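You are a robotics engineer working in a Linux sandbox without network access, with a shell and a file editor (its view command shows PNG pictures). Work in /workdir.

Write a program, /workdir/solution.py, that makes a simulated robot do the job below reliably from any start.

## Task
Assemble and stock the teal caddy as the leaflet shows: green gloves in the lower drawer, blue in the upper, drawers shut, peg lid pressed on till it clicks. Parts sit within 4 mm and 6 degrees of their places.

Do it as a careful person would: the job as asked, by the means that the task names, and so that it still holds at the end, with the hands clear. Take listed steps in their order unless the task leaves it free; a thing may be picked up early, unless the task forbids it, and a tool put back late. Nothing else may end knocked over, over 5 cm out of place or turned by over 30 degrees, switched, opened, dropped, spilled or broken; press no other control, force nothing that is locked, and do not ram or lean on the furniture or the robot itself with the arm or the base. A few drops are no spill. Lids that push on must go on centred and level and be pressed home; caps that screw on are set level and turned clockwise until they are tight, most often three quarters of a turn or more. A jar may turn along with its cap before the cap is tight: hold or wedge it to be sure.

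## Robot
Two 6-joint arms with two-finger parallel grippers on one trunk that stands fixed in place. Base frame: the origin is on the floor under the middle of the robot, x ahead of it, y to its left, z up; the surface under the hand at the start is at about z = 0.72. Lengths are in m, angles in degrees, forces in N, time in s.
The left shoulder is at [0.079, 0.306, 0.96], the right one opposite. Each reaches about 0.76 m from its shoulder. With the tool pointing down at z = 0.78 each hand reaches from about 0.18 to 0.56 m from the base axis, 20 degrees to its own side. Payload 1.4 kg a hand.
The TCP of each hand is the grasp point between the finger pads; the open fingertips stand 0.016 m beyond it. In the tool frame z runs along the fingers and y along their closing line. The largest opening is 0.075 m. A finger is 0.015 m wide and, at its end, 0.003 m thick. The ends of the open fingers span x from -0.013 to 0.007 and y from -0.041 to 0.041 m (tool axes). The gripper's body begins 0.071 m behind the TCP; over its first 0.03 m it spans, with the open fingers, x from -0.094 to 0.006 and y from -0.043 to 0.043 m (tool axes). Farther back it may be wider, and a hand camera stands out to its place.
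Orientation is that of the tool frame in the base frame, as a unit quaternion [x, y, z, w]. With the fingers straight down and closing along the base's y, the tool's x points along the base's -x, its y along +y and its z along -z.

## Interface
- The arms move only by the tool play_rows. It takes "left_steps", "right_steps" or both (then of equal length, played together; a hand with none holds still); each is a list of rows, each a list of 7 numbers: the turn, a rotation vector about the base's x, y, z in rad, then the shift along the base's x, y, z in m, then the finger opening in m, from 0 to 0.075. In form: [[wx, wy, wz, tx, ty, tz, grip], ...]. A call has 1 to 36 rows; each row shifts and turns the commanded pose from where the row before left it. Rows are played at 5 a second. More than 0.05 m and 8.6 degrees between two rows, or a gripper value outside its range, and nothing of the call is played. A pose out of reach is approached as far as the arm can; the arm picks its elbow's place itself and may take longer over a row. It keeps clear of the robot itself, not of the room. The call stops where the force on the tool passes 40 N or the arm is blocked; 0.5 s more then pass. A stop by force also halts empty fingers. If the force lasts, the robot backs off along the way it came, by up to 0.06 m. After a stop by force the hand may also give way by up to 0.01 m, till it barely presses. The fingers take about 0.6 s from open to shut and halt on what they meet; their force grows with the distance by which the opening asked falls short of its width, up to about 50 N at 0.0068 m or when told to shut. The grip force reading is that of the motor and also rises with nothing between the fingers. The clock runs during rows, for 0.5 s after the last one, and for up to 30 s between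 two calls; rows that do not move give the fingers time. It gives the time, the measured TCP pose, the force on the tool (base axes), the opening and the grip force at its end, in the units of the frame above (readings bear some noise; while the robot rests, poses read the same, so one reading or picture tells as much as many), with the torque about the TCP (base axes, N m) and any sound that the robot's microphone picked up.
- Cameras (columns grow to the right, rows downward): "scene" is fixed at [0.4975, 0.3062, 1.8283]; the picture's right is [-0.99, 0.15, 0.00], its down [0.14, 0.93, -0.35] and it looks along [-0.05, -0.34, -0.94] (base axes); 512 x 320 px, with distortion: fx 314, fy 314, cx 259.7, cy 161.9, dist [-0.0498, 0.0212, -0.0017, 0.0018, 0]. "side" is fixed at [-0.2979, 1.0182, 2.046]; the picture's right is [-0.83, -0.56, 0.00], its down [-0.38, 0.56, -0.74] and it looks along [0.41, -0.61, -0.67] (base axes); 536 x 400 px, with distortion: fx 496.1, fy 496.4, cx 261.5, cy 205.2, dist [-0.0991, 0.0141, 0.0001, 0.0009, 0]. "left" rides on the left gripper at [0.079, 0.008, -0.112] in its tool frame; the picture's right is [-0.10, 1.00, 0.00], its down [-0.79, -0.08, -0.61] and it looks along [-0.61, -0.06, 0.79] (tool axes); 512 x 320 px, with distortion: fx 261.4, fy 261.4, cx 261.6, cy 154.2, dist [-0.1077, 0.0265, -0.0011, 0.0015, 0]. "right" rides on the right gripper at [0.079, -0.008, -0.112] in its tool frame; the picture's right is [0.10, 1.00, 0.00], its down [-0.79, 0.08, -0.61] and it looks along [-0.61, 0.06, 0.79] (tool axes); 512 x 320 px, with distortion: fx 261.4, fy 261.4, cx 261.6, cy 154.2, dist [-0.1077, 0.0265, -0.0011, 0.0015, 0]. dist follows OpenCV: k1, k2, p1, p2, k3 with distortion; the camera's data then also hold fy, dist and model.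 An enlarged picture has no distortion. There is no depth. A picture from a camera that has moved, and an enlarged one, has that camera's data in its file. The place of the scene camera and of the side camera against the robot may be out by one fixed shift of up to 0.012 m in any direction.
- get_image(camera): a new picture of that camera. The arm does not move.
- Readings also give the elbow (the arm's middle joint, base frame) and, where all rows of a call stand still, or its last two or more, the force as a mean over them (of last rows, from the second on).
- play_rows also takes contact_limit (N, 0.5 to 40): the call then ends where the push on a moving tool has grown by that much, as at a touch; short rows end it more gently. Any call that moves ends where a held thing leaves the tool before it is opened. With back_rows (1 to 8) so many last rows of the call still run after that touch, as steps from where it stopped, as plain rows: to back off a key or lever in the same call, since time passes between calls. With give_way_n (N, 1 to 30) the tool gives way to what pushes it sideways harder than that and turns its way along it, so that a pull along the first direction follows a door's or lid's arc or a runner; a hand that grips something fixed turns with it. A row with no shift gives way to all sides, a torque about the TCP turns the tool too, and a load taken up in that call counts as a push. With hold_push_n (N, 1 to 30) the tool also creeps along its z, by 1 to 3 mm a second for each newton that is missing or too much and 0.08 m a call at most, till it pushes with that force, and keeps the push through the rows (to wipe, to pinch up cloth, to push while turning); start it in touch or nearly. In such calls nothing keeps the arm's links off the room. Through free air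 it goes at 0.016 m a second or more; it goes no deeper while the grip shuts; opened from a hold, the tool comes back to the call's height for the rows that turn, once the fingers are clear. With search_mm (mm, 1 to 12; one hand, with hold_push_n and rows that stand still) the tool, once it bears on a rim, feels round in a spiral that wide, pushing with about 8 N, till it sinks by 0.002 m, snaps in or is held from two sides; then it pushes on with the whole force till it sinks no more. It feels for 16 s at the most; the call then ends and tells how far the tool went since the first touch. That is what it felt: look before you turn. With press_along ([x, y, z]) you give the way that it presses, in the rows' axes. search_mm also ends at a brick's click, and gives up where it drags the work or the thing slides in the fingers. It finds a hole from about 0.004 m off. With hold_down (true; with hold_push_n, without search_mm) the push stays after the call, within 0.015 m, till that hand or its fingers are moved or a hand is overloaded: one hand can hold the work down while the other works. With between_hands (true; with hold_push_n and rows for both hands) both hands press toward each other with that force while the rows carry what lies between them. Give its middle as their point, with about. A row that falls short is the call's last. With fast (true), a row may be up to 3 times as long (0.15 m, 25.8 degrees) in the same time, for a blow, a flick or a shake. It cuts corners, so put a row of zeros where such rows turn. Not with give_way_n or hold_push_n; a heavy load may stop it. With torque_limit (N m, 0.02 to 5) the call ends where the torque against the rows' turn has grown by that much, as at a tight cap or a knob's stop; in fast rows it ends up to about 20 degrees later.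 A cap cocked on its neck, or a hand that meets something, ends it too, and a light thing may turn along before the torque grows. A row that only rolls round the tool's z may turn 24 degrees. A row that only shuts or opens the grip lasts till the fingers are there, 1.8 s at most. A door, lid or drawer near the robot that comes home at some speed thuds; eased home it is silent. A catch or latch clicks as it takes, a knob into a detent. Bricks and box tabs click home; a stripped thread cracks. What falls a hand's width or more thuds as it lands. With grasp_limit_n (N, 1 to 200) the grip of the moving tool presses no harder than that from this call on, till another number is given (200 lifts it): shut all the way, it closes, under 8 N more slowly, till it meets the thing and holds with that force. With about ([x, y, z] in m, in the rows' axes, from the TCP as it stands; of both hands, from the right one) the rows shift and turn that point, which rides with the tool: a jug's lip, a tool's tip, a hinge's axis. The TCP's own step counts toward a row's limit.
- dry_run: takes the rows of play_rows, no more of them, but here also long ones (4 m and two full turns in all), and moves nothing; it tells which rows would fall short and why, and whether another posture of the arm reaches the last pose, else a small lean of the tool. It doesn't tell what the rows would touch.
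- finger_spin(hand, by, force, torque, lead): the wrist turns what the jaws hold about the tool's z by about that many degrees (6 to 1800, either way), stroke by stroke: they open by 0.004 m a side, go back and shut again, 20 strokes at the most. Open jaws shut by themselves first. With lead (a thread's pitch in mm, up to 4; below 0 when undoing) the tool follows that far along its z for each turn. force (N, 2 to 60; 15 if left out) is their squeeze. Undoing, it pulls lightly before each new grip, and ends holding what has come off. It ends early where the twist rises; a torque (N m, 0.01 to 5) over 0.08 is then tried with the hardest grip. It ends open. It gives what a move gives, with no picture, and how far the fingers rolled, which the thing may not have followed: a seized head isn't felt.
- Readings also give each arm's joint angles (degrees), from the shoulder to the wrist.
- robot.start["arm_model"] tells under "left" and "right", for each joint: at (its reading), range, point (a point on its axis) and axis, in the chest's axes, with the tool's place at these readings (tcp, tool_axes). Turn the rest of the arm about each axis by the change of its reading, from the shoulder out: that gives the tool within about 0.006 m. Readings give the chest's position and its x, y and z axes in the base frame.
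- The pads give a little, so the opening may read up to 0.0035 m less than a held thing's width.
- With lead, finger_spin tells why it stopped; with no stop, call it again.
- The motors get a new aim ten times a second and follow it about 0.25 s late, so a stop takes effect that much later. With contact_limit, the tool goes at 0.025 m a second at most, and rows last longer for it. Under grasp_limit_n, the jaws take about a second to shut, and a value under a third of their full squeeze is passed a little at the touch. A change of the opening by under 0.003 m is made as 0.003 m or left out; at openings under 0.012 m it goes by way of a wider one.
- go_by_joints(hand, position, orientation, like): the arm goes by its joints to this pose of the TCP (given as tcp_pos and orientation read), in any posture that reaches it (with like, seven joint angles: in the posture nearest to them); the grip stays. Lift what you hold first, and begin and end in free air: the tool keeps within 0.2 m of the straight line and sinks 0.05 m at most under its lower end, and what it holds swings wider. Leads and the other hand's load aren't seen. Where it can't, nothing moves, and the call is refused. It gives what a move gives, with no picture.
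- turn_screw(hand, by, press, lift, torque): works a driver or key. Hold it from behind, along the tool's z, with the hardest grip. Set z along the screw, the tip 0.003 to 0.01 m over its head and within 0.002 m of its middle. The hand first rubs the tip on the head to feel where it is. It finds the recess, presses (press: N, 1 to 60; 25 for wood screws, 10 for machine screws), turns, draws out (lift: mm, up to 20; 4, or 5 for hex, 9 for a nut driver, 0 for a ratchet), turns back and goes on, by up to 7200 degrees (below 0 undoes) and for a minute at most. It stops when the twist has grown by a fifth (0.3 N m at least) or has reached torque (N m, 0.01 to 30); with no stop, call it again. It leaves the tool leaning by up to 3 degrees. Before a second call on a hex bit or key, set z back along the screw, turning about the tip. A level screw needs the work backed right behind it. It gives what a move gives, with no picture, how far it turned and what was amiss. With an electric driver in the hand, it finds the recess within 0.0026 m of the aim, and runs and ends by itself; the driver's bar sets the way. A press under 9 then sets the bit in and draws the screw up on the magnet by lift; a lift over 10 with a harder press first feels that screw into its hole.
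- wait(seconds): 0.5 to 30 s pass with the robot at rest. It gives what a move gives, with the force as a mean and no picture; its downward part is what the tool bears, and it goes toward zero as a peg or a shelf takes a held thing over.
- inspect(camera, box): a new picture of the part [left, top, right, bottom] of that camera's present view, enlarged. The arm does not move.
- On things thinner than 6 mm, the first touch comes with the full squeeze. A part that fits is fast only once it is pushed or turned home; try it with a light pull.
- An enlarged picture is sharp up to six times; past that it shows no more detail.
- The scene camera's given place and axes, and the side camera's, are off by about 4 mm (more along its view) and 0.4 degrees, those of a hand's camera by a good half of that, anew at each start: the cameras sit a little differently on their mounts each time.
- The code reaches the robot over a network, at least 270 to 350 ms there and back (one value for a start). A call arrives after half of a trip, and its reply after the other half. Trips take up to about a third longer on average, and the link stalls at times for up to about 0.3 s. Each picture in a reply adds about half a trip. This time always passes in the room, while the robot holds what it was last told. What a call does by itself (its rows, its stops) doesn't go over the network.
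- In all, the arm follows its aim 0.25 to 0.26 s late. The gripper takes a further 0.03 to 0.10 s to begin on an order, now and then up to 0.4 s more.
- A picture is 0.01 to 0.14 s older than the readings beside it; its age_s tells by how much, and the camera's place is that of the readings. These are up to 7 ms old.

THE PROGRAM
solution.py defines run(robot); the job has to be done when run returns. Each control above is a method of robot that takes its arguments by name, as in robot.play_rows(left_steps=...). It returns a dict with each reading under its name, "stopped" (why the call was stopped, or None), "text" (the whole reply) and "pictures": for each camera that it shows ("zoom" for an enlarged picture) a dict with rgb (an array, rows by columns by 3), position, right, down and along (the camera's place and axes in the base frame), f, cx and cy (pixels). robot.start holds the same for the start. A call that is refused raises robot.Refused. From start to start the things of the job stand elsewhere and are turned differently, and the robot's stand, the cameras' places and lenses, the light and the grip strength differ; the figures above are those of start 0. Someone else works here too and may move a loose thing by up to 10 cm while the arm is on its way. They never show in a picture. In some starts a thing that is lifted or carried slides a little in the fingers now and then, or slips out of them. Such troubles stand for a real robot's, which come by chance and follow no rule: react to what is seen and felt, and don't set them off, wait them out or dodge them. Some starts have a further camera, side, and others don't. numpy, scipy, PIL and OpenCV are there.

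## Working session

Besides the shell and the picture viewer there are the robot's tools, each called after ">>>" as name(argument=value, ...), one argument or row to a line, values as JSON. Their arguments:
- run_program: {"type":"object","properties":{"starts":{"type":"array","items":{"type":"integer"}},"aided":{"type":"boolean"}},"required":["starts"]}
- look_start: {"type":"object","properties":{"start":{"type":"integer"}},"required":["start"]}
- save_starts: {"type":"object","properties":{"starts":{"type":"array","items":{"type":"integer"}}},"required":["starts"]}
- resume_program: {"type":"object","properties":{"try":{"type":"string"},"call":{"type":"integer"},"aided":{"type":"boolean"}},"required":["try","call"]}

Start 0 reads:
clock: 0.0
left_tcp_pos: [0.3016, 0.3952, 0.9595]
left_orientation: [-0.001, 1.0, 0.005, 0.001]
left_ft_force: [0.6, 0.3, 0.3]
left_moment: [0.03, 0.05, 0.03]
left_opening: 0.075
left_grasp_force: 0.0
left_joint angles: [-18.1, 6.2, 0.0, 102.6, 70.8, 90.5, -18.0]
left_elbow: [0.106, 0.3149, 1.2219]
right_tcp_pos: [0.3078, -0.2441, 0.991]
right_orientation: [0.001, 1.0, 0.001, -0.007]
right_ft_force: [0.8, 0.1, 0.4]
right_moment: [-0.01, 0.0, -0.02]
right_opening: 0.075
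right_grasp_force: 0.0
right_joint angles: [10.7, 6.1, 0.0, 95.8, 78.9, 89.8, 10.8]
right_elbow: [0.107, -0.291, 1.2222]
chest position: [-0.0, 0.0001, 0.96]
chest axes: [[1.0, 0.0, 0.0], [0.0, 1.0, 0.0], [0.0, 0.0, 1.0]]
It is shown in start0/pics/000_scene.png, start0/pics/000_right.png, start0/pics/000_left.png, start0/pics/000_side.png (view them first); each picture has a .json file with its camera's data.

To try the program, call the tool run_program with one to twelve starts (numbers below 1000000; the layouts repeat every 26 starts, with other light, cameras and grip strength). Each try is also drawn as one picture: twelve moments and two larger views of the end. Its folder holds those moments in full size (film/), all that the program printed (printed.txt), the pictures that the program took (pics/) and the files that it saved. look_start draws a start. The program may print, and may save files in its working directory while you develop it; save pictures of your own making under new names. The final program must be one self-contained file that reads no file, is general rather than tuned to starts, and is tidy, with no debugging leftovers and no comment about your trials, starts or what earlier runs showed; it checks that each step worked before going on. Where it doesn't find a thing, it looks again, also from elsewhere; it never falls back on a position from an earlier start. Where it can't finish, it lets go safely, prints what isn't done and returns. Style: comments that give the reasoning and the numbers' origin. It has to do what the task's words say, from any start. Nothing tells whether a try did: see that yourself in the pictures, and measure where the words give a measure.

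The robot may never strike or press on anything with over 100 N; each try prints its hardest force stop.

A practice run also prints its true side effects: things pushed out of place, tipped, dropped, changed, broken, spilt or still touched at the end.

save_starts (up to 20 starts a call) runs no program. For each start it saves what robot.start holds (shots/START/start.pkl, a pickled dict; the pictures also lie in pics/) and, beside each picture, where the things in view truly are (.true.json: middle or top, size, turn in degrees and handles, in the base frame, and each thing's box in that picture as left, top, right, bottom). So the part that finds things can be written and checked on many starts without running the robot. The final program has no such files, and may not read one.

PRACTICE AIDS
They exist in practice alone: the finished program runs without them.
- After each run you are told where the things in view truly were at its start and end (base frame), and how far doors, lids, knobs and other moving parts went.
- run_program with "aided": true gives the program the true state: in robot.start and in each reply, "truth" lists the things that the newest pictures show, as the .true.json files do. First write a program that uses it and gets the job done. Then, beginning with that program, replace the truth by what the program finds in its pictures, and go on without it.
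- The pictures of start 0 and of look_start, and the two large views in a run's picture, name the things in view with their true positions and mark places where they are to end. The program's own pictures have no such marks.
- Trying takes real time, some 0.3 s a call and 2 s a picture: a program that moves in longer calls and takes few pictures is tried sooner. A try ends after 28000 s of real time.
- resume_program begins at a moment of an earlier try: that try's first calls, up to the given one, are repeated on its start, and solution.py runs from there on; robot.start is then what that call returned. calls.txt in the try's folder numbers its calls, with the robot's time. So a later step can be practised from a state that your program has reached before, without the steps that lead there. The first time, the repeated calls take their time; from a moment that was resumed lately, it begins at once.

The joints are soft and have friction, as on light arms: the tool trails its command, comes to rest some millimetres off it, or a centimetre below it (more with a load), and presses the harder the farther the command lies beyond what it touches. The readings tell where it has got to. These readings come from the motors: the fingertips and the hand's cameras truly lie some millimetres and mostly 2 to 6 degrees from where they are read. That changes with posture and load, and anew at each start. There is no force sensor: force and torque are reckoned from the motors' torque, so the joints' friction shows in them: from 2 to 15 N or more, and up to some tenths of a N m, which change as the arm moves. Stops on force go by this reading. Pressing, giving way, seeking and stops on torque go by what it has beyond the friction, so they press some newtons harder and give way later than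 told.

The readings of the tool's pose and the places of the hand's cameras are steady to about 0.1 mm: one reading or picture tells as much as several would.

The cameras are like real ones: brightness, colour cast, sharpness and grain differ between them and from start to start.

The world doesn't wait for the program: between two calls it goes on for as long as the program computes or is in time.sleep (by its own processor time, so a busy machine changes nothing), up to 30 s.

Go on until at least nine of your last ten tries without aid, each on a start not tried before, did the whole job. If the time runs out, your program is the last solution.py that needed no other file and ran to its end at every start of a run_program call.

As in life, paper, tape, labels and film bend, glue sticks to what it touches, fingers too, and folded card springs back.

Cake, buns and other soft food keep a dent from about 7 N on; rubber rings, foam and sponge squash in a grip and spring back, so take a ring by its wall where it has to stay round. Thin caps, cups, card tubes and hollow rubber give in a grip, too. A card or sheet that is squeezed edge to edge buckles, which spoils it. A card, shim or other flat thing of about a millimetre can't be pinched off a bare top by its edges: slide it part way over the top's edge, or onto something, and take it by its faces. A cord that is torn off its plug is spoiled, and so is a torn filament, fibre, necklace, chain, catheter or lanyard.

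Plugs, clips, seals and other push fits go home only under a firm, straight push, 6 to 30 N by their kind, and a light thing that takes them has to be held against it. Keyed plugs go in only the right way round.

```bash
cd /workdir; ls -laR . | head -50; cat start0/pics/*.json | head -150; nproc; free -g; python3 -c "import cv2, scipy, numpy; print(cv2.__version__, scipy.__version__, numpy.__version__)"; pip list 2>/dev/null
```

```text
.:
total 16
drwxr-xr-x  4 agent agent 4096 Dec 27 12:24 .
drwxr-xr-x 22 root  root  4096 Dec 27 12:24 ..
drwxr-xr-x  2 agent agent 4096 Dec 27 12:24 pics
drwxr-xr-x  3 agent agent 4096 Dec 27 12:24 start0

./pics:
total 8
drwxr-xr-x 2 agent agent 4096 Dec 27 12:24 .
drwxr-xr-x 4 agent agent 4096 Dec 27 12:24 ..

./start0:
total 12
drwxr-xr-x 3 agent agent 4096 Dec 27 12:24 .
drwxr-xr-x 4 agent agent 4096 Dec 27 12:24 ..
drwxr-xr-x 2 agent agent 4096 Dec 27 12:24 pics

./start0/pics:
total 968
drwxr-xr-x 2 agent agent   4096 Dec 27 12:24 .
drwxr-xr-x 3 agent agent   4096 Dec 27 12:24 ..
-rw-r--r-- 1 agent agent    277 Jan  1  1970 000_left.json
-rw-r--r-- 1 agent agent 215199 Jan  1  1970 000_left.png
-rw-r--r-- 1 agent agent    277 Jan  1  1970 000_right.json
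-rw-r--r-- 1 agent agent 248352 Jan  1  1970 000_right.png
-rw-r--r-- 1 agent agent    276 Jan  1  1970 000_scene.json
-rw-r--r-- 1 agent agent 239513 Jan  1  1970 000_scene.png
-rw-r--r-- 1 agent agent    277 Jan  1  1970 000_side.json
-rw-r--r-- 1 agent agent 257739 Jan  1  1970 000_side.png
{"position": [0.2218, 0.401, 1.0699], "right": [0.0943, 0.9955, 0.0104], "down": [0.7857, -0.0809, 0.6134], "along": [0.6114, -0.0496, -0.7897], "f": 261.4, "cx": 261.6, "cy": 154.2, "fy": 261.4, "dist": [-0.1077, 0.0265, -0.0011, 0.0015, 0], "model": "radial", "age_s": 0.042}{"position": [0.2302, -0.253, 1.1042], "right": [-0.0969, 0.9953, 0.0027], "down": [0.7952, 0.0758, 0.6015], "along": [0.5985, 0.0604, -0.7989], "f": 261.4, "cx": 261.6, "cy": 154.2, "fy": 261.4, "dist": [-0.1077, 0.0265, -0.0011, 0.0015, 0], "model": "radial", "age_s": 0.042}{"position": [0.4975, 0.3062, 1.8283], "right": [-0.9892, 0.1463, 0.0], "down": [0.1372, 0.9277, -0.3473], "along": [-0.0508, -0.3436, -0.9377], "f": 314.0, "cx": 259.7, "cy": 161.9, "fy": 314.0, "dist": [-0.0498, 0.0212, -0.0017, 0.0018, 0], "model": "radial", "age_s": 0.07}{"position": [-0.2979, 1.0182, 2.046], "right": [-0.8276, -0.5613, 0.0], "down": [-0.3788, 0.5585, -0.7379], "along": [0.4142, -0.6107, -0.6749], "f": 496.1, "cx": 261.5, "cy": 205.2, "fy": 496.4, "dist": [-0.0991, 0.0141, 0.0001, 0.0009, 0], "model": "radial", "age_s": 0.052}2
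               total        used        free      shared  buff/cache   available
Mem:               3           0           3           0           0           3
Swap:              0           0           0
4.12.0 1.16.1 2.3.5
```

View /workdir/start0/pics/000_scene.png

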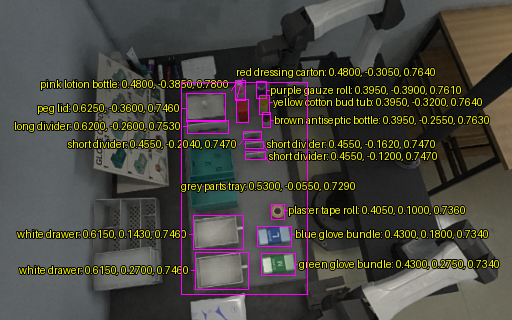

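View /workdir/start0/pics/000_right.png

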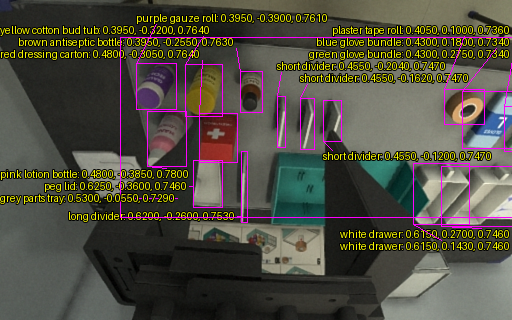

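View /workdir/start0/pics/000_left.png

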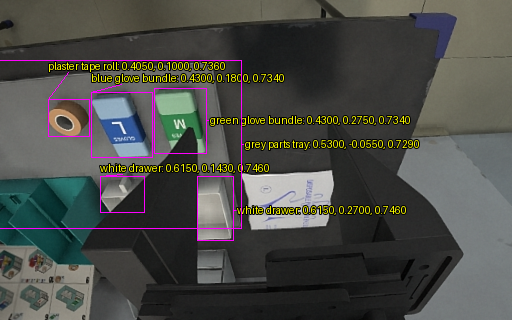

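View /workdir/start0/pics/000_side.png

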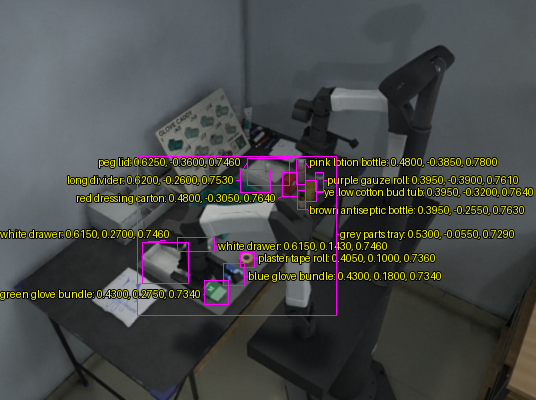

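>>> save_starts(
  starts=[0,1,2,3,4,5,6,7,8,9,10,11,12,13,14,15,16,17,18,19],
)

```text
shots/0: start.pkl, pics/000_scene.true.json, pics/000_right.true.json, pics/000_left.true.json, pics/000_side.true.json
shots/1: start.pkl, pics/000_scene.true.json, pics/000_right.true.json, pics/000_left.true.json, pics/000_side.true.json
shots/2: start.pkl, pics/000_scene.true.json, pics/000_right.true.json, pics/000_left.true.json, pics/000_side.true.json
shots/3: start.pkl, pics/000_scene.true.json, pics/000_right.true.json, pics/000_left.true.json, pics/000_side.true.json
shots/4: start.pkl, pics/000_scene.true.json, pics/000_right.true.json, pics/000_left.true.json, pics/000_side.true.json
shots/5: start.pkl, pics/000_scene.true.json, pics/000_right.true.json, pics/000_left.true.json, pics/000_side.true.json
shots/6: start.pkl, pics/000_scene.true.json, pics/000_right.true.json, pics/000_left.true.json, pics/000_side.true.json
shots/7: start.pkl, pics/000_scene.true.json, pics/000_right.true.json, pics/000_left.true.json, pics/000_side.true.json
shots/8: start.pkl, pics/000_scene.true.json, pics/000_right.true.json, pics/000_left.true.json, pics/000_side.true.json
shots/9: start.pkl, pics/000_scene.true.json, pics/000_right.true.json, pics/000_left.true.json, pics/000_side.true.json
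shots/10: start.pkl, pics/000_scene.true.json, pics/000_right.true.json, pics/000_left.true.json, pics/000_side.true.json
shots/11: start.pkl, pics/000_scene.true.json, pics/000_right.true.json, pics/000_left.true.json, pics/000_side.true.json
shots/12: start.pkl, pics/000_scene.true.json, pics/000_right.true.json, pics/000_left.true.json, pics/000_side.true.json
shots/13: start.pkl, pics/000_scene.true.json, pics/000_right.true.json, pics/000_left.true.json, pics/000_side.true.json
shots/14: start.pkl, pics/000_scene.true.json, pics/000_right.true.json, pics/000_left.true.json, pics/000_side.true.json
shots/15: start.pkl, pics/000_scene.true.json, pics/000_right.true.json, pics/000_left.true.json, pics/000_side.true.json
shots/16: start.pkl, pics/000_scene.true.json, pics/000_right.true.json, pics/000_left.true.json, pics/000_side.true.json
shots/17: start.pkl, pics/000_scene.true.json, pics/000_right.true.json, pics/000_left.true.json, pics/000_side.true.json
shots/18: start.pkl, pics/000_scene.true.json, pics/000_right.true.json, pics/000_left.true.json, pics/000_side.true.json
shots/19: start.pkl, pics/000_scene.true.json, pics/000_right.true.json, pics/000_left.true.json, pics/000_side.true.json
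```

```bash
cd /workdir; ls -R shots/0 shots/1; cat shots/0/pics/000_scene.true.json; echo; python3 -c "
import pickle
d=pickle.load(open('shots/0/start.pkl','rb'))
for k,v in d.items():
    if k=='pictures':
        for c,p in v.items(): print(c,{a:(b if a!='rgb' else b.shape) for a,b in p.items()})
    else: print(k,v)
"
```

```text
shots/0:
pics
start.pkl

shots/0/pics:
000_left.json
000_left.png
000_left.true.json
000_right.json
000_right.png
000_right.true.json
000_scene.json
000_scene.png
000_scene.true.json
000_side.json
000_side.png
000_side.true.json

shots/1:
pics
start.pkl

shots/1/pics:
000_left.json
000_left.png
000_left.true.json
000_right.json
000_right.png
000_right.true.json
000_scene.json
000_scene.png
000_scene.true.json
000_side.json
000_side.png
000_side.true.json
{"time_s": 0.0, "things": [{"name": "long divider", "centre": [0.62, -0.26, 0.753], "size": [0.151, 0.004, 0.058], "yaw": 0.0, "tilt": 0, "foot_top_z": [0.724, 0.782], "box": [187, 120, 228, 133]}, {"name": "short divider", "centre": [0.455, -0.12, 0.747], "size": [0.004, 0.069, 0.046], "yaw": -90.0, "tilt": 0, "foot_top_z": [0.724, 0.77], "box": [245, 151, 265, 159]}, {"name": "short divider", "centre": [0.455, -0.162, 0.747], "size": [0.004, 0.069, 0.046], "yaw": -90.0, "tilt": 0, "foot_top_z": [0.724, 0.77], "box": [245, 141, 263, 148]}, {"name": "short divider", "centre": [0.455, -0.204, 0.747], "size": [0.004, 0.069, 0.046], "yaw": -90.0, "tilt": 0, "foot_top_z": [0.724, 0.77], "box": [243, 131, 261, 139]}, {"name": "white drawer", "centre": [0.615, 0.27, 0.746], "size": [0.095, 0.166, 0.044], "yaw": -90.0, "tilt": 0, "foot_top_z": [0.724, 0.768], "box": [195, 252, 248, 289]}, {"name": "white drawer", "centre": [0.615, 0.143, 0.746], "size": [0.095, 0.166, 0.044], "yaw": -90.0, "tilt":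 0, "foot_top_z": [0.724, 0.768], "box": [193, 215, 243, 249]}, {"name": "green glove bundle", "centre": [0.43, 0.275, 0.734], "size": [0.055, 0.11, 0.02], "yaw": -90.0, "tilt": 0, "foot_top_z": [0.724, 0.744], "box": [261, 253, 295, 275]}, {"name": "blue glove bundle", "centre": [0.43, 0.18, 0.734], "size": [0.055, 0.11, 0.02], "yaw": -90.0, "tilt": 0, "foot_top_z": [0.724, 0.744], "box": [257, 226, 291, 246]}, {"name": "plaster tape roll", "centre": [0.405, 0.1, 0.736], "size": [0.049, 0.049, 0.025], "yaw": -90.0, "tilt": 0, "foot_top_z": [0.724, 0.749], "box": [271, 204, 284, 219]}, {"name": "pink lotion bottle", "centre": [0.48, -0.385, 0.78], "size": [0.038, 0.038, 0.112], "yaw": -90.0, "tilt": 0, "foot_top_z": [0.724, 0.836], "box": [235, 80, 245, 100]}, {"name": "red dressing carton", "centre": [0.48, -0.305, 0.764], "size": [0.056, 0.036, 0.08], "yaw": -90.0, "tilt": 0, "foot_top_z": [0.724, 0.804], "box": [236, 99, 248, 122]}, {"name": "brown antiseptic bottle", "centre": [0.395, -0.255, 0.763], "size": [0.029, 0.029, 0.078], "yaw": -90.0, "tilt": 0, "foot_top_z": [0.724, 0.802], "box": [262, 112, 270, 127]}, {"name": "yellow cotton bud tub", "centre": [0.395, -0.32, 0.764], "size": [0.039, 0.039, 0.08], "yaw": -90.0, "tilt": 0, "foot_top_z": [0.724, 0.804], "box": [259, 95, 269, 114]}, {"name": "purple gauze roll", "centre": [0.395, -0.39, 0.761], "size": [0.035, 0.035, 0.075], "yaw": -90.0, "tilt": 0, "foot_top_z": [0.724, 0.799], "box": [256, 81, 266, 98]}, {"name": "peg lid", "centre": [0.625, -0.36, 0.746], "size": [0.105, 0.15, 0.045], "yaw": -90.0, "tilt": 0, "foot_top_z": [0.724, 0.769], "box": [186, 93, 225, 121]}, {"name": "grey parts tray", "centre": [0.53, -0.055, 0.729], "size": [0.78, 0.38, 0.018], "yaw": -90.0, "tilt": 0, "foot_top_z": [0.72, 0.738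], "box": [181, 82, 307, 294]}]}
stopped None
text clock: 0.0
left_tcp_pos: [0.3016, 0.3952, 0.9595]
left_orientation: [-0.001, 1.0, 0.005, 0.001]
left_ft_force: [0.6, 0.3, 0.3]
left_moment: [0.03, 0.05, 0.03]
left_opening: 0.075
left_grasp_force: 0.0
left_joint angles: [-18.1, 6.2, 0.0, 102.6, 70.8, 90.5, -18.0]
left_elbow: [0.106, 0.3149, 1.2219]
right_tcp_pos: [0.3078, -0.2441, 0.991]
right_orientation: [0.001, 1.0, 0.001, -0.007]
right_ft_force: [0.8, 0.1, 0.4]
right_moment: [-0.01, 0.0, -0.02]
right_opening: 0.075
right_grasp_force: 0.0
right_joint angles: [10.7, 6.1, 0.0, 95.8, 78.9, 89.8, 10.8]
right_elbow: [0.107, -0.291, 1.2222]
chest position: [-0.0, 0.0001, 0.96]
chest axes: [[1.0, 0.0, 0.0], [0.0, 1.0, 0.0], [0.0, 0.0, 1.0]]
clock 0.0
left_tcp_pos [0.3016, 0.3952, 0.9595]
left_orientation [-0.001, 1.0, 0.005, 0.001]
left_ft_force [0.6, 0.3, 0.3]
left_moment [0.03, 0.05, 0.03]
left_opening 0.075
left_grasp_force 0.0
left_joint angles [-18.1, 6.2, 0.0, 102.6, 70.8, 90.5, -18.0]
left_elbow [0.106, 0.3149, 1.2219]
right_tcp_pos [0.3078, -0.2441, 0.991]
right_orientation [0.001, 1.0, 0.001, -0.007]
right_ft_force [0.8, 0.1, 0.4]
right_moment [-0.01, 0.0, -0.02]
right_opening 0.075
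right_grasp_force 0.0
right_joint angles [10.7, 6.1, 0.0, 95.8, 78.9, 89.8, 10.8]
right_elbow [0.107, -0.291, 1.2222]
chest position [-0.0, 0.0001, 0.96]
chest axes [[1.0, 0.0, 0.0], [0.0, 1.0, 0.0], [0.0, 0.0, 1.0]]
scene {'position': array([0.4975, 0.3062, 1.8283]), 'right': array([-0.9892,  0.1463,  0.    ]), 'down': array([ 0.1372,  0.9277, -0.3473]), 'along': array([-0.0508, -0.3436, -0.9377]), 'f': 314.0, 'cx': 259.7, 'cy': 161.9, 'fy': 314.0, 'dist': array([-0.0498,  0.0212, -0.0017,  0.0018,  0.    ]), 'model': 'radial', 'age_s': 0.07, 'rgb': (320, 512, 3)}
right {'position': array([ 0.2302, -0.253 ,  1.1042]), 'right': array([-0.0969,  0.9953,  0.0027]), 'down': array([0.7952, 0.0758, 0.6015]), 'along': array([ 0.5985,  0.0604, -0.7989]), 'f': 261.4, 'cx': 261.6, 'cy': 154.2, 'fy': 261.4, 'dist': array([-0.1077,  0.0265, -0.0011,  0.0015,  0.    ]), 'model': 'radial', 'age_s': 0.042, 'rgb': (320, 512, 3)}
left {'position': array([0.2218, 0.401 , 1.0699]), 'right': array([0.0943, 0.9955, 0.0104]), 'down': array([ 0.7857, -0.0809,  0.6134]), 'along': array([ 0.6114, -0.0496, -0.7897]), 'f': 261.4, 'cx': 261.6, 'cy': 154.2, 'fy': 261.4, 'dist': array([-0.1077,  0.0265, -0.0011,  0.0015,  0.    ]), 'model': 'radial', 'age_s': 0.042, 'rgb': (320, 512, 3)}
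side {'position': array([-0.2979,  1.0182,  2.046 ]), 'right': array([-0.8276, -0.5613,  0.    ]), 'down': array([-0.3788,  0.5585, -0.7379]), 'along': array([ 0.4142, -0.6107, -0.6749]), 'f': 496.1, 'cx': 261.5, 'cy': 205.2, 'fy': 496.4, 'dist': array([-0.0991,  0.0141,  0.0001,  0.0009,  0.    ]), 'model': 'radial', 'age_s': 0.052, 'rgb': (400, 536, 3)}
arm_model {'left': {'at': [-18.12, 6.25, 0.0, 102.64, 70.8, 90.53, -17.98], 'range': [[-148.0, 173.0], [-88.0, 118.0], [0.0, 0.0], [2.0, 175.0], [-88.0, 88.0], [2.0, 178.0], [-118.0, 118.0]], 'point': [[0.06, 0.3, -0.0409], [0.079, 0.3062, 0.0], [0.079, 0.3062, 0.0], [0.1063, 0.3151, 0.2624], [0.3451, 0.3933, 0.2399], [0.383, 0.4057, 0.1661], [0.3455, 0.3938, 0.1306]], 'axis': [[0.0, 0.0, -1.0], [-0.3111, 0.9504, 0.0], [0.0, 0.0, 0.0], [-0.3111, 0.9504, 0.0], [-0.3111, 0.9504, 0.0], [0.9504, 0.3111, 0.0053], [-0.0022, -0.0105, 0.9999]], 'slides': [False, False, False, False, False, False, False], 'tcp': [0.3018, 0.3951, -0.0005], 'tool_axes': [[-1.0, -0.0025, -0.0022], [-0.0025, 0.9999, 0.0105], [0.0022, 0.0105, -0.9999]]}, 'right': {'at': [10.71, 6.11, 0.0, 95.79, 78.86, 89.77, 10.77], 'range': [[-148.0, 173.0], [-88.0, 118.0], [0.0, 0.0], [2.0, 175.0], [-88.0, 88.0], [2.0, 178.0], [-118.0, 118.0]], 'point': [[0.06, -0.3, -0.0409], [0.0796, -0.2963, 0.0], [0.0796, -0.2963, 0.0], [0.1073, -0.291, 0.2625], [0.355, -0.2442, 0.2707], [0.3928, -0.2371, 0.1961], [0.3535, -0.2443, 0.1614]], 'axis': [[0.0, 0.0, 1.0], [-0.1858, 0.9826, 0.0], [0.0, 0.0, 0.0], [-0.1858, 0.9826, 0.0], [-0.1858, 0.9826, 0.0], [-0.9825, -0.1858, 0.0134], [-0.0139, 0.0015, -0.9999]], 'slides': [False, False, False, False, False, False, False], 'tcp': [0.3077, -0.2441, 0.031], 'tool_axes': [[-0.9999, 0.0011, 0.0139], [0.0011, 1.0, 0.0015], [-0.0139, 0.0015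, -0.9999]]}}
```

>>> save_starts(
  starts=[20,21,22,23,24,25,26,27,28,29,30,31],
)

```text
shots/20: start.pkl, pics/000_scene.true.json, pics/000_right.true.json, pics/000_left.true.json, pics/000_side.true.json
shots/21: start.pkl, pics/000_scene.true.json, pics/000_right.true.json, pics/000_left.true.json, pics/000_side.true.json
shots/22: start.pkl, pics/000_scene.true.json, pics/000_right.true.json, pics/000_left.true.json, pics/000_side.true.json
shots/23: start.pkl, pics/000_scene.true.json, pics/000_right.true.json, pics/000_left.true.json, pics/000_side.true.json
shots/24: start.pkl, pics/000_scene.true.json, pics/000_right.true.json, pics/000_left.true.json, pics/000_side.true.json
shots/25: start.pkl, pics/000_scene.true.json, pics/000_right.true.json, pics/000_left.true.json, pics/000_side.true.json
shots/26: start.pkl, pics/000_scene.true.json, pics/000_right.true.json, pics/000_left.true.json, pics/000_side.true.json
shots/27: start.pkl, pics/000_scene.true.json, pics/000_right.true.json, pics/000_left.true.json, pics/000_side.true.json
shots/28: start.pkl, pics/000_scene.true.json, pics/000_right.true.json, pics/000_left.true.json, pics/000_side.true.json
shots/29: start.pkl, pics/000_scene.true.json, pics/000_right.true.json, pics/000_left.true.json, pics/000_side.true.json
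shots/30: start.pkl, pics/000_scene.true.json, pics/000_right.true.json, pics/000_left.true.json, pics/000_side.true.json
shots/31: start.pkl, pics/000_scene.true.json, pics/000_right.true.json, pics/000_left.true.json, pics/000_side.true.json
```

```bash
cd /workdir; mkdir -p v; cat > /tmp/m.py <<'E'
import cv2, numpy as np
ims=[cv2.imread(f'shots/{i}/pics/000_scene.png') for i in range(26)]
for k in range(3):
    sel=ims[k*9:k*9+9]
    while len(sel)<9: sel.append(np.zeros_like(ims[0]))
    cv2.imwrite(f'v/scenes{k}.png',np.vstack([np.hstack(sel[r*3:r*3+3]) for r in range(3)]))
E
python3 /tmp/m.py; python3 -c "
import json,pickle
for i in range(32):
    t=json.load(open(f'shots/{i}/pics/000_scene.true.json'))['things']
    d=pickle.load(open(f'shots/{i}/start.pkl','rb'))
    print(i, d['scene']['position'], d['scene']['f'], d['left_tcp_pos'],d['right_tcp_pos'], d['chest position'])
    if i<6:
      for x in t: print('    ',x['name'],x['centre'],x['size'],x['yaw'],x['tilt'])
"
```

```text
Traceback (most recent call last):
  File "<string>", line 6, in <module>
    print(i, d['scene']['position'], d['scene']['f'], d['left_tcp_pos'],d['right_tcp_pos'], d['chest position'])
             ~^^^^^^^^^
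KeyError: 'scene'
```

View /workdir/v/scenes0.png

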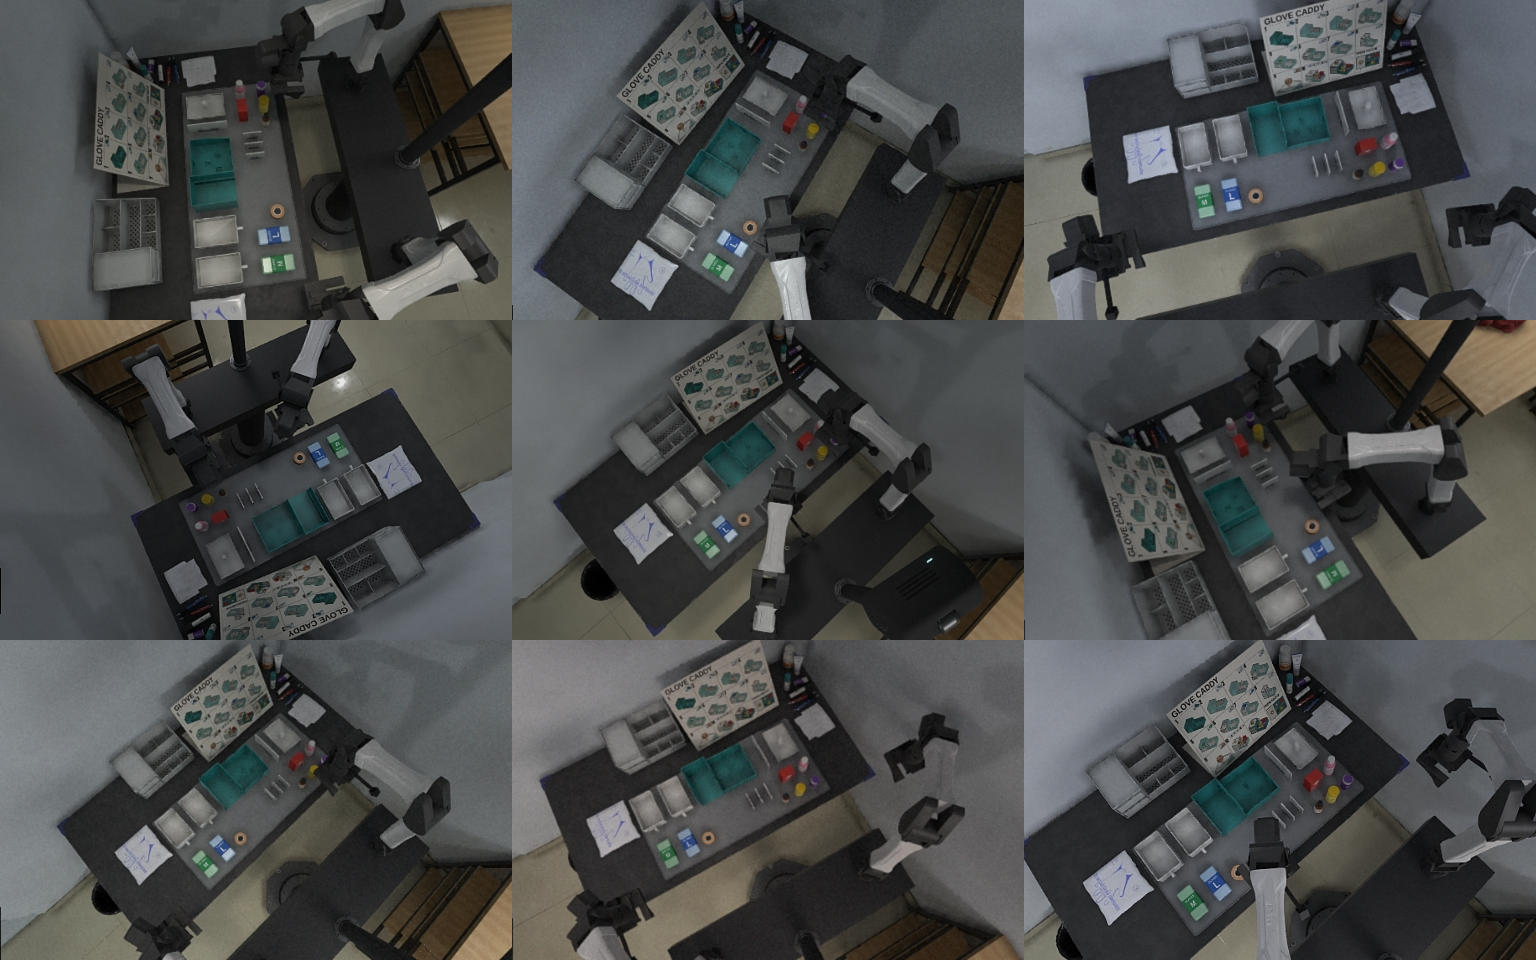

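```bash
cd /workdir; python3 -c "
import json,pickle,numpy as np
np.set_printoptions(precision=3,suppress=True,linewidth=200)
names=None
for i in range(32):
    t=json.load(open(f'shots/{i}/pics/000_scene.true.json'))['things']
    d=pickle.load(open(f'shots/{i}/start.pkl','rb'))
    p=d['pictures']
    tr=[x for x in t if 'tray' in x['name']]
    print(i, list(p), p['scene']['position'], p['scene']['f'], d['left_tcp_pos'],d['right_tcp_pos'], d['chest position'], tr[0]['centre'],tr[0]['yaw'] if tr else None, len(t))
    if i in (1,2,3):
      for x in t: print('    ',x['name'],x['centre'],x['size'],x['yaw'],x['tilt'], {k:v for k,v in x.items() if k not in ('name','centre','size','yaw','tilt','box','foot_top_z')})
"
```

```text
0 ['scene', 'right', 'left', 'side'] [0.497 0.306 1.828] 314.0 [0.3016, 0.3952, 0.9595] [0.3078, -0.2441, 0.991] [-0.0, 0.0001, 0.96] [0.53, -0.055, 0.729] -90.0 16
1 ['scene', 'right', 'left', 'side'] [ 0.355 -0.007  1.804] 292.4 [0.273, 0.0133, 0.9856] [0.3441, -0.3788, 0.9607] [0.0001, -0.0001, 0.96] [0.53, -0.105, 0.729] -90.0 16
     long divider [0.62, -0.31, 0.753] [0.151, 0.004, 0.058] 0.0 0 {}
     short divider [0.455, -0.17, 0.747] [0.004, 0.069, 0.046] -90.0 0 {}
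     short divider [0.455, -0.212, 0.747] [0.004, 0.069, 0.046] -90.0 0 {}
     short divider [0.455, -0.254, 0.747] [0.004, 0.069, 0.046] -90.0 0 {}
     white drawer [0.615, 0.22, 0.746] [0.095, 0.166, 0.044] -90.0 0 {}
     white drawer [0.615, 0.093, 0.746] [0.095, 0.166, 0.044] -90.0 0 {}
     green glove bundle [0.43, 0.225, 0.734] [0.055, 0.11, 0.02] -90.0 0 {}
     blue glove bundle [0.43, 0.13, 0.734] [0.055, 0.11, 0.02] -90.0 0 {}
     plaster tape roll [0.405, 0.05, 0.736] [0.049, 0.049, 0.025] -90.0 0 {}
     pink lotion bottle [0.48, -0.435, 0.78] [0.038, 0.038, 0.112] -90.0 0 {}
     red dressing carton [0.48, -0.355, 0.764] [0.056, 0.036, 0.08] -90.0 0 {}
     brown antiseptic bottle [0.395, -0.305, 0.763] [0.029, 0.029, 0.078] -90.0 0 {}
     yellow cotton bud tub [0.395, -0.37, 0.764] [0.039, 0.039, 0.08] -90.0 0 {}
     purple gauze roll [0.395, -0.44, 0.761] [0.035, 0.035, 0.075] -90.0 0 {}
     peg lid [0.625, -0.41, 0.746] [0.105, 0.15, 0.045] -90.0 0 {}
     grey parts tray [0.53, -0.105, 0.729] [0.78, 0.38, 0.018] -90.0 0 {}Traceback (most recent call last):
  File "<string>", line 10, in <module>
    print(i, list(p), p['scene']['position'], p['scene']['f'], d['left_tcp_pos'],d['right_tcp_pos'], d['chest position'], tr[0]['centre'],tr[0]['yaw'] if tr else None, len(t))
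                                                                                                                          ~~^^^
IndexError: list index out of range
```

```bash
cd /workdir; python3 -c "
import json,pickle,numpy as np,glob
np.set_printoptions(precision=3,suppress=True,linewidth=200)
names=None
for i in range(32):
    t=json.load(open(f'shots/{i}/pics/000_scene.true.json'))['things']
    d=pickle.load(open(f'shots/{i}/start.pkl','rb'))
    p=d['pictures']
    ld=[x for x in t if 'long div' in x['name']]
    print(i, len(p), p['scene']['position'], p['scene']['f'], d['left_tcp_pos'],d['right_tcp_pos'], [(x['centre'],x['yaw']) for x in ld], len(t))
    if i in (2,3,4):
      for x in t: print('    ',x['name'],x['centre'],x['size'],x['yaw'],x['tilt'], {k:v for k,v in x.items() if k not in ('name','centre','size','yaw','tilt','box','foot_top_z')})
"
```

```text
0 4 [0.497 0.306 1.828] 314.0 [0.3016, 0.3952, 0.9595] [0.3078, -0.2441, 0.991] [([0.62, -0.26, 0.753], 0.0)] 16
1 4 [ 0.355 -0.007  1.804] 292.4 [0.273, 0.0133, 0.9856] [0.3441, -0.3788, 0.9607] [([0.62, -0.31, 0.753], 0.0)] 16
2 4 [ 0.301 -0.066  1.888] 336.4 [0.3118, 0.3626, 0.9593] [0.1729, -0.5318, 0.9626] [([0.67, -0.36, 0.753], 0.0)] 15
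     long divider [0.67, -0.36, 0.753] [0.151, 0.004, 0.058] 0.0 0 {}
     short divider [0.505, -0.22, 0.747] [0.004, 0.069, 0.046] -90.0 0 {}
     short divider [0.505, -0.262, 0.747] [0.004, 0.069, 0.046] -90.0 0 {}
     short divider [0.505, -0.304, 0.747] [0.004, 0.069, 0.046] -90.0 0 {}
     white drawer [0.665, 0.17, 0.746] [0.095, 0.166, 0.044] -90.0 0 {}
     white drawer [0.665, 0.043, 0.746] [0.095, 0.166, 0.044] -90.0 0 {}
     green glove bundle [0.48, 0.175, 0.734] [0.055, 0.11, 0.02] -90.0 0 {}
     blue glove bundle [0.48, 0.08, 0.734] [0.055, 0.11, 0.02] -90.0 0 {}
     plaster tape roll [0.455, 0.0, 0.736] [0.049, 0.049, 0.025] -90.0 0 {}
     pink lotion bottle [0.53, -0.485, 0.78] [0.038, 0.038, 0.112] -90.0 0 {}
     red dressing carton [0.53, -0.405, 0.764] [0.056, 0.036, 0.08] -90.0 0 {}
     brown antiseptic bottle [0.445, -0.355, 0.763] [0.029, 0.029, 0.078] -90.0 0 {}
     yellow cotton bud tub [0.445, -0.42, 0.764] [0.039, 0.039, 0.08] -90.0 0 {}
     purple gauze roll [0.445, -0.49, 0.761] [0.035, 0.035, 0.075] -90.0 0 {}
     peg lid [0.675, -0.46, 0.746] [0.105, 0.15, 0.045] -90.0 0 {}
3 4 [ 0.602 -0.236  1.798] 256.5 [0.2736, 0.0043, 0.9616] [0.294, -0.2992, 0.9837] [([0.62, -0.31, 0.753], 0.0)] 16
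     long divider [0.62, -0.31, 0.753] [0.151, 0.004, 0.058] 0.0 0 {}
     short divider [0.455, -0.17, 0.747] [0.004, 0.069, 0.046] -90.0 0 {}
     short divider [0.455, -0.212, 0.747] [0.004, 0.069, 0.046] -90.0 0 {}
     short divider [0.455, -0.254, 0.747] [0.004, 0.069, 0.046] -90.0 0 {}
     white drawer [0.615, 0.22, 0.746] [0.095, 0.166, 0.044] -90.0 0 {}
     white drawer [0.615, 0.093, 0.746] [0.095, 0.166, 0.044] -90.0 0 {}
     green glove bundle [0.43, 0.225, 0.734] [0.055, 0.11, 0.02] -90.0 0 {}
     blue glove bundle [0.43, 0.13, 0.734] [0.055, 0.11, 0.02] -90.0 0 {}
     plaster tape roll [0.405, 0.05, 0.736] [0.049, 0.049, 0.025] -90.0 0 {}
     pink lotion bottle [0.48, -0.435, 0.78] [0.038, 0.038, 0.112] -90.0 0 {}
     red dressing carton [0.48, -0.355, 0.764] [0.056, 0.036, 0.08] -90.0 0 {}
     brown antiseptic bottle [0.395, -0.305, 0.763] [0.029, 0.029, 0.078] -90.0 0 {}
     yellow cotton bud tub [0.395, -0.37, 0.764] [0.039, 0.039, 0.08] -90.0 0 {}
     purple gauze roll [0.395, -0.44, 0.761] [0.035, 0.035, 0.075] -90.0 0 {}
     peg lid [0.625, -0.41, 0.746] [0.105, 0.15, 0.045] -90.0 0 {}
     grey parts tray [0.53, -0.105, 0.729] [0.78, 0.38, 0.018] -90.0 0 {}
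4 4 [0.183 0.143 2.116] 344.1 [0.2719, -0.0008, 0.9625] [0.3228, -0.3136, 0.9992] [([0.62, -0.26, 0.753], 0.0)] 16
     long divider [0.62, -0.26, 0.753] [0.151, 0.004, 0.058] 0.0 0 {}
     short divider [0.455, -0.12, 0.747] [0.004, 0.069, 0.046] -90.0 0 {}
     short divider [0.455, -0.162, 0.747] [0.004, 0.069, 0.046] -90.0 0 {}
     short divider [0.455, -0.204, 0.747] [0.004, 0.069, 0.046] -90.0 0 {}
     white drawer [0.615, 0.27, 0.746] [0.095, 0.166, 0.044] -90.0 0 {}
     white drawer [0.615, 0.143, 0.746] [0.095, 0.166, 0.044] -90.0 0 {}
     green glove bundle [0.43, 0.275, 0.734] [0.055, 0.11, 0.02] -90.0 0 {}
     blue glove bundle [0.43, 0.18, 0.734] [0.055, 0.11, 0.02] -90.0 0 {}
     plaster tape roll [0.405, 0.1, 0.736] [0.049, 0.049, 0.025] -90.0 0 {}
     pink lotion bottle [0.48, -0.385, 0.78] [0.038, 0.038, 0.112] -90.0 0 {}
     red dressing carton [0.48, -0.305, 0.764] [0.056, 0.036, 0.08] -90.0 0 {}
     brown antiseptic bottle [0.395, -0.255, 0.763] [0.029, 0.029, 0.078] -90.0 0 {}
     yellow cotton bud tub [0.395, -0.32, 0.764] [0.039, 0.039, 0.08] -90.0 0 {}
     purple gauze roll [0.395, -0.39, 0.761] [0.035, 0.035, 0.075] -90.0 0 {}
     peg lid [0.625, -0.36, 0.746] [0.105, 0.15, 0.045] -90.0 0 {}
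     grey parts tray [0.53, -0.055, 0.729] [0.78, 0.38, 0.018] -90.0 0 {}
5 4 [0.603 0.296 1.758] 290.7 [0.3216, 0.093, 0.9606] [0.3343, -0.2112, 0.9612] [([0.62, -0.21, 0.753], 0.0)] 16
6 4 [0.318 0.082 1.846] 268.4 [0.3081, 0.3828, 0.9582] [0.3141, -0.3222, 0.9612] [([0.67, -0.31, 0.753], 0.0)] 16
7 4 [ 0.267 -0.032  1.88 ] 279.3 [0.2901, 0.4231, 0.9585] [0.2786, -0.5732, 0.9617] [([0.67, -0.21, 0.753], 0.0)] 15
8 4 [0.269 0.12  1.827] 321.9 [0.3232, 0.0837, 0.9616] [0.2282, -0.5016, 0.9605] [([0.67, -0.21, 0.753], 0.0)] 16
9 4 [ 0.212 -0.075  1.845] 350.0 [0.2912, 0.4163, 0.9613] [0.2739, -0.5759, 0.9619] [([0.62, -0.21, 0.753], 0.0)] 16
10 4 [0.148 0.165 1.792] 334.0 [0.2704, 0.0379, 0.9617] [0.3669, -0.2246, 0.9607] [([0.57, -0.21, 0.753], 0.0)] 16
11 4 [0.504 0.237 1.843] 317.0 [0.3086, 0.3741, 0.9595] [0.2927, -0.264, 1.0043] [([0.62, -0.31, 0.753], 0.0)] 16
12 4 [0.227 0.073 1.796] 315.5 [0.2689, 0.0488, 0.9616] [0.3338, -0.2102, 0.9859] [([0.57, -0.21, 0.753], 0.0)] 16
13 4 [0.265 0.141 1.818] 248.4 [0.3145, 0.3528, 0.9615] [0.2543, -0.3638, 0.9611] [([0.62, -0.36, 0.753], 0.0)] 16
14 4 [0.219 0.18  1.787] 242.4 [0.3221, 0.0853, 0.9616] [0.3341, -0.2103, 0.961] [([0.57, -0.21, 0.753], 0.0)] 16
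15 4 [0.197 0.17  1.802] 260.4 [0.3023, 0.3953, 0.9589] [0.2999, -0.2562, 1.0225] [([0.62, -0.26, 0.753], 0.0)] 16
16 4 [0.264 0.286 1.794] 270.5 [0.2927, 0.4143, 0.9678] [0.3214, -0.2278, 1.0097] [([0.62, -0.21, 0.753], 0.0)] 16
17 4 [ 0.384 -0.165  1.834] 304.7 [0.3054, 0.382, 0.959] [0.2839, -0.2741, 0.9998] [([0.67, -0.31, 0.753], 0.0)] 16
18 4 [0.632 0.209 1.775] 292.0 [0.2716, 0.0049, 0.9663] [0.2774, -0.2808, 0.9611] [([0.57, -0.26, 0.753], 0.0)] 16
19 4 [ 0.645 -0.161  1.928] 329.2 [0.3069, 0.3823, 0.9597] [0.2302, -0.6043, 0.9617] [([0.67, -0.31, 0.753], 0.0)] 15
20 4 [0.517 0.083 1.828] 338.4 [0.2719, 0.0314, 0.9618] [0.3104, -0.2434, 0.9612] [([0.62, -0.21, 0.753], 0.0)] 16
21 4 [0.246 0.166 1.809] 292.0 [0.2665, 0.0627, 0.961] [0.3332, -0.2928, 1.007] [([0.57, -0.21, 0.753], 0.0)] 16
22 4 [0.429 0.373 1.759] 273.2 [0.2871, 0.4202, 0.9584] [0.3085, -0.2451, 0.9611] [([0.67, -0.21, 0.753], 0.0)] 16
23 4 [ 0.639 -0.09   1.872] 273.1 [0.3226, 0.0834, 0.9617] [0.2282, -0.5024, 0.9605] [([0.67, -0.21, 0.753], 0.0)] 16
24 4 [0.49  0.338 1.757] 291.5 [0.2712, 0.0321, 0.9613] [0.3132, -0.2415, 0.9846] [([0.62, -0.21, 0.753], 0.0)] 16
25 4 [ 0.249 -0.314  1.845] 377.4 [0.3049, 0.3803, 0.9597] [0.1901, -0.5251, 1.0049] [([0.67, -0.31, 0.753], 0.0)] 15
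26 4 [0.448 0.3   1.783] 301.0 [0.2724, 0.016, 0.9615] [0.3275, -0.2923, 0.9826] [([0.62, -0.26, 0.753], 0.0)] 16
27 4 [0.233 0.021 1.871] 244.0 [0.3075, 0.3737, 0.958] [0.1835, -0.5297, 1.0051] [([0.62, -0.31, 0.753], 0.0)] 16
28 4 [ 0.288 -0.071  1.868] 400.5 [0.3129, 0.3638, 0.959] [0.3269, -0.4152, 0.9608] [([0.67, -0.36, 0.753], 0.0)] 16
29 4 [0.31  0.168 1.76 ] 294.1 [0.2734, 0.0068, 0.9619] [0.3227, -0.3831, 0.9616] [([0.62, -0.31, 0.753], 0.0)] 16
30 4 [0.335 0.33  1.761] 276.4 [0.3015, 0.3958, 0.9583] [0.2787, -0.2793, 0.9971] [([0.62, -0.26, 0.753], 0.0)] 16
31 4 [0.487 0.039 1.88 ] 257.7 [0.2914, 0.4168, 0.9606] [0.224, -0.5005, 1.0186] [([0.62, -0.21, 0.753], 0.0)] 16
```

```bash
cd /workdir; python3 -c "
import json,pickle,numpy as np,glob,collections
np.set_printoptions(precision=3,suppress=True,linewidth=200)
S=collections.defaultdict(set)
for i in range(32):
  for cam in ['scene','side','left','right']:
    t=json.load(open(f'shots/{i}/pics/000_{cam}.true.json'))['things']
    if cam=='scene': ld=np.array([x for x in t if 'long div' in x['name']][0]['centre'])
    for x in t: S[x['name']].add((tuple(np.round(np.array(x['centre'])-ld,3).tolist()),x['yaw'],tuple(x['size'])))
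for k,v in S.items(): print(k,v)
"
cat > solution.py <<'E'
import numpy as np, cv2
def run(robot):
    p=robot.start['pictures']
    print(robot.start.keys())
    print(robot.start.get('truth'))
    for cam,box in [('scene',[225,0,370,100]),('scene',[230,0,315,53]),('scene',[290,0,375,53]),('scene',[230,45,315,98]),('scene',[290,45,375,98]),('scene',[215,90,310,160])]:
        r=robot.inspect(camera=cam,box=box)
        print(r['text'], {k:(v if k!='rgb' else v.shape) for k,v in r['pictures']['zoom'].items()})
E
```

```text
Traceback (most recent call last):
  File "<string>", line 9, in <module>
    for x in t: S[x['name']].add((tuple(np.round(np.array(x['centre'])-ld,3).tolist()),x['yaw'],tuple(x['size'])))
                                                                                       ~^^^^^^^
KeyError: 'yaw'
```

>>> run_program(
  starts=[2],
  aided=true,
)

```text
start 2: the program ran to its end; ended at 3 s after 6 calls; force stops 0; side effects: none; picture: runs/003_start2/film.png
truly, at the start (base frame, m): long divider middle [0.67, -0.36, 0.753], turned 0.0 degrees; short divider middle [0.505, -0.22, 0.747], turned -90.0 degrees; short divider middle [0.505, -0.262, 0.747], turned -90.0 degrees; short divider middle [0.505, -0.304, 0.747], turned -90.0 degrees; white drawer middle [0.665, 0.17, 0.746], turned -90.0 degrees; white drawer middle [0.665, 0.043, 0.746], turned -90.0 degrees; green glove bundle middle [0.48, 0.175, 0.734], turned -90.0 degrees; blue glove bundle middle [0.48, 0.08, 0.734], turned -90.0 degrees; plaster tape roll middle [0.455, 0.0, 0.736], turned -90.0 degrees; pink lotion bottle middle [0.53, -0.485, 0.78], turned -90.0 degrees; red dressing carton middle [0.53, -0.405, 0.764], turned -90.0 degrees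; brown antiseptic bottle middle [0.445, -0.355, 0.763], turned -90.0 degrees; yellow cotton bud tub middle [0.445, -0.42, 0.764], turned -90.0 degrees; purple gauze roll middle [0.445, -0.49, 0.761], turned -90.0 degrees; peg lid middle [0.675, -0.46, 0.746], turned -90.0 degrees
truly, at the end (base frame, m): long divider middle [0.67, -0.36, 0.753], turned 0.0 degrees; short divider middle [0.505, -0.22, 0.747], turned -90.0 degrees; short divider middle [0.505, -0.262, 0.747], turned -90.0 degrees; short divider middle [0.505, -0.304, 0.747], turned -90.0 degrees; white drawer middle [0.665, 0.17, 0.746], turned -90.0 degrees; white drawer middle [0.665, 0.043, 0.746], turned -90.0 degrees; green glove bundle middle [0.48, 0.175, 0.734], turned -90.0 degrees; blue glove bundle middle [0.48, 0.08, 0.734], turned -90.0 degrees; plaster tape roll middle [0.455, 0.0, 0.736], turned -90.0 degrees; pink lotion bottle middle [0.53, -0.485, 0.78], turned -90.0 degrees; red dressing carton middle [0.53, -0.405, 0.764], turned -90.0 degrees; brown antiseptic bottle middle [0.445, -0.355, 0.763], turned -90.0 degrees; yellow cotton bud tub middle [0.445, -0.42, 0.764], turned -90.0 degrees; purple gauze roll middle [0.445, -0.49, 0.761], turned -90.0 degrees; peg lid middle [0.675, -0.46, 0.746], turned -90.0 degrees
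, 0.08], 'yaw': -90.0, 'tilt': 0, 'foot_top_z': [0.724, 0.804]}, {'name': 'brown antiseptic bottle', 'centre': [0.445, -0.355, 0.763], 'size': [0.029, 0.029, 0.078], 'yaw': -90.0, 'tilt': 0, 'foot_top_z': [0.724, 0.802]}, {'name': 'yellow cotton bud tub', 'centre': [0.445, -0.42, 0.764], 'size': [0.039, 0.039, 0.08], 'yaw': -90.0, 'tilt': 0, 'foot_top_z': [0.724, 0.804]}, {'name': 'purple gauze roll', 'centre': [0.445, -0.49, 0.761], 'size': [0.035, 0.035, 0.075], 'yaw': -90.0, 'tilt': 0, 'foot_top_z': [0.724, 0.799]}, {'name': 'peg lid', 'centre': [0.675, -0.46, 0.746], 'size': [0.105, 0.15, 0.045], 'yaw': -90.0, 'tilt': 0, 'foot_top_z': [0.724, 0.769]}]
3.15 times; it has an f, cx and cy of its own {'position': array([ 0.3015, -0.0663,  1.8884]), 'right': array([-0.2257, -0.9742,  0.    ]), 'down': array([-0.9514,  0.2204, -0.2152]), 'along': array([ 0.2097, -0.0486, -0.9766]), 'f': 1059.1, 'cx': 135.9, 'cy': 515.0, 'age_s': 0.095, 'rgb': (320, 512, 3)}
5.92 times; it has an f, cx and cy of its own {'position': array([ 0.3015, -0.0663,  1.8884]), 'right': array([-0.2257, -0.9742,  0.    ]), 'down': array([-0.9514,  0.2204, -0.2152]), 'along': array([ 0.2097, -0.0486, -0.9766]), 'f': 1991.2, 'cx': 180.4, 'cy': 966.9, 'age_s': 0.1, 'rgb': (320, 512, 3)}
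5.88 times; it has an f, cx and cy of its own {'position': array([ 0.3015, -0.0663,  1.8884]), 'right': array([-0.2257, -0.9742,  0.    ]), 'down': array([-0.9514,  0.2204, -0.2152]), 'along': array([ 0.2097, -0.0486, -0.9766]), 'f': 1978.9, 'cx': -176.0, 'cy': 962.9, 'age_s': 0.091, 'rgb': (320, 512, 3)}
5.97 times; it has an f, cx and cy of its own {'position': array([ 0.3015, -0.0663,  1.8884]), 'right': array([-0.2257, -0.9742,  0.    ]), 'down': array([-0.9514,  0.2204, -0.2152]), 'along': array([ 0.2097, -0.0486, -0.9766]), 'f': 2009.9, 'cx': 179.7, 'cy': 701.8, 'age_s': 0.079, 'rgb': (320, 512, 3)}
5.95 times; it has an f, cx and cy of its own {'position': array([ 0.3015, -0.0663,  1.8884]), 'right': array([-0.2257, -0.9742,  0.    ]), 'down': array([-0.9514,  0.2204, -0.2152]), 'along': array([ 0.2097, -0.0486, -0.9766]), 'f': 2000.5, 'cx': -179.5, 'cy': 700.0, 'age_s': 0.094, 'rgb': (320, 512, 3)}
4.56 times; it has an f, cx and cy of its own {'position': array([ 0.3015, -0.0663,  1.8884]), 'right': array([-0.2257, -0.9742,  0.    ]), 'down': array([-0.9514,  0.2204, -0.2152]), 'along': array([ 0.2097, -0.0486, -0.9766]), 'f': 1532.8, 'cx': 243.4, 'cy': 328.4, 'age_s': 0.085, 'rgb': (320, 512, 3)}
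```

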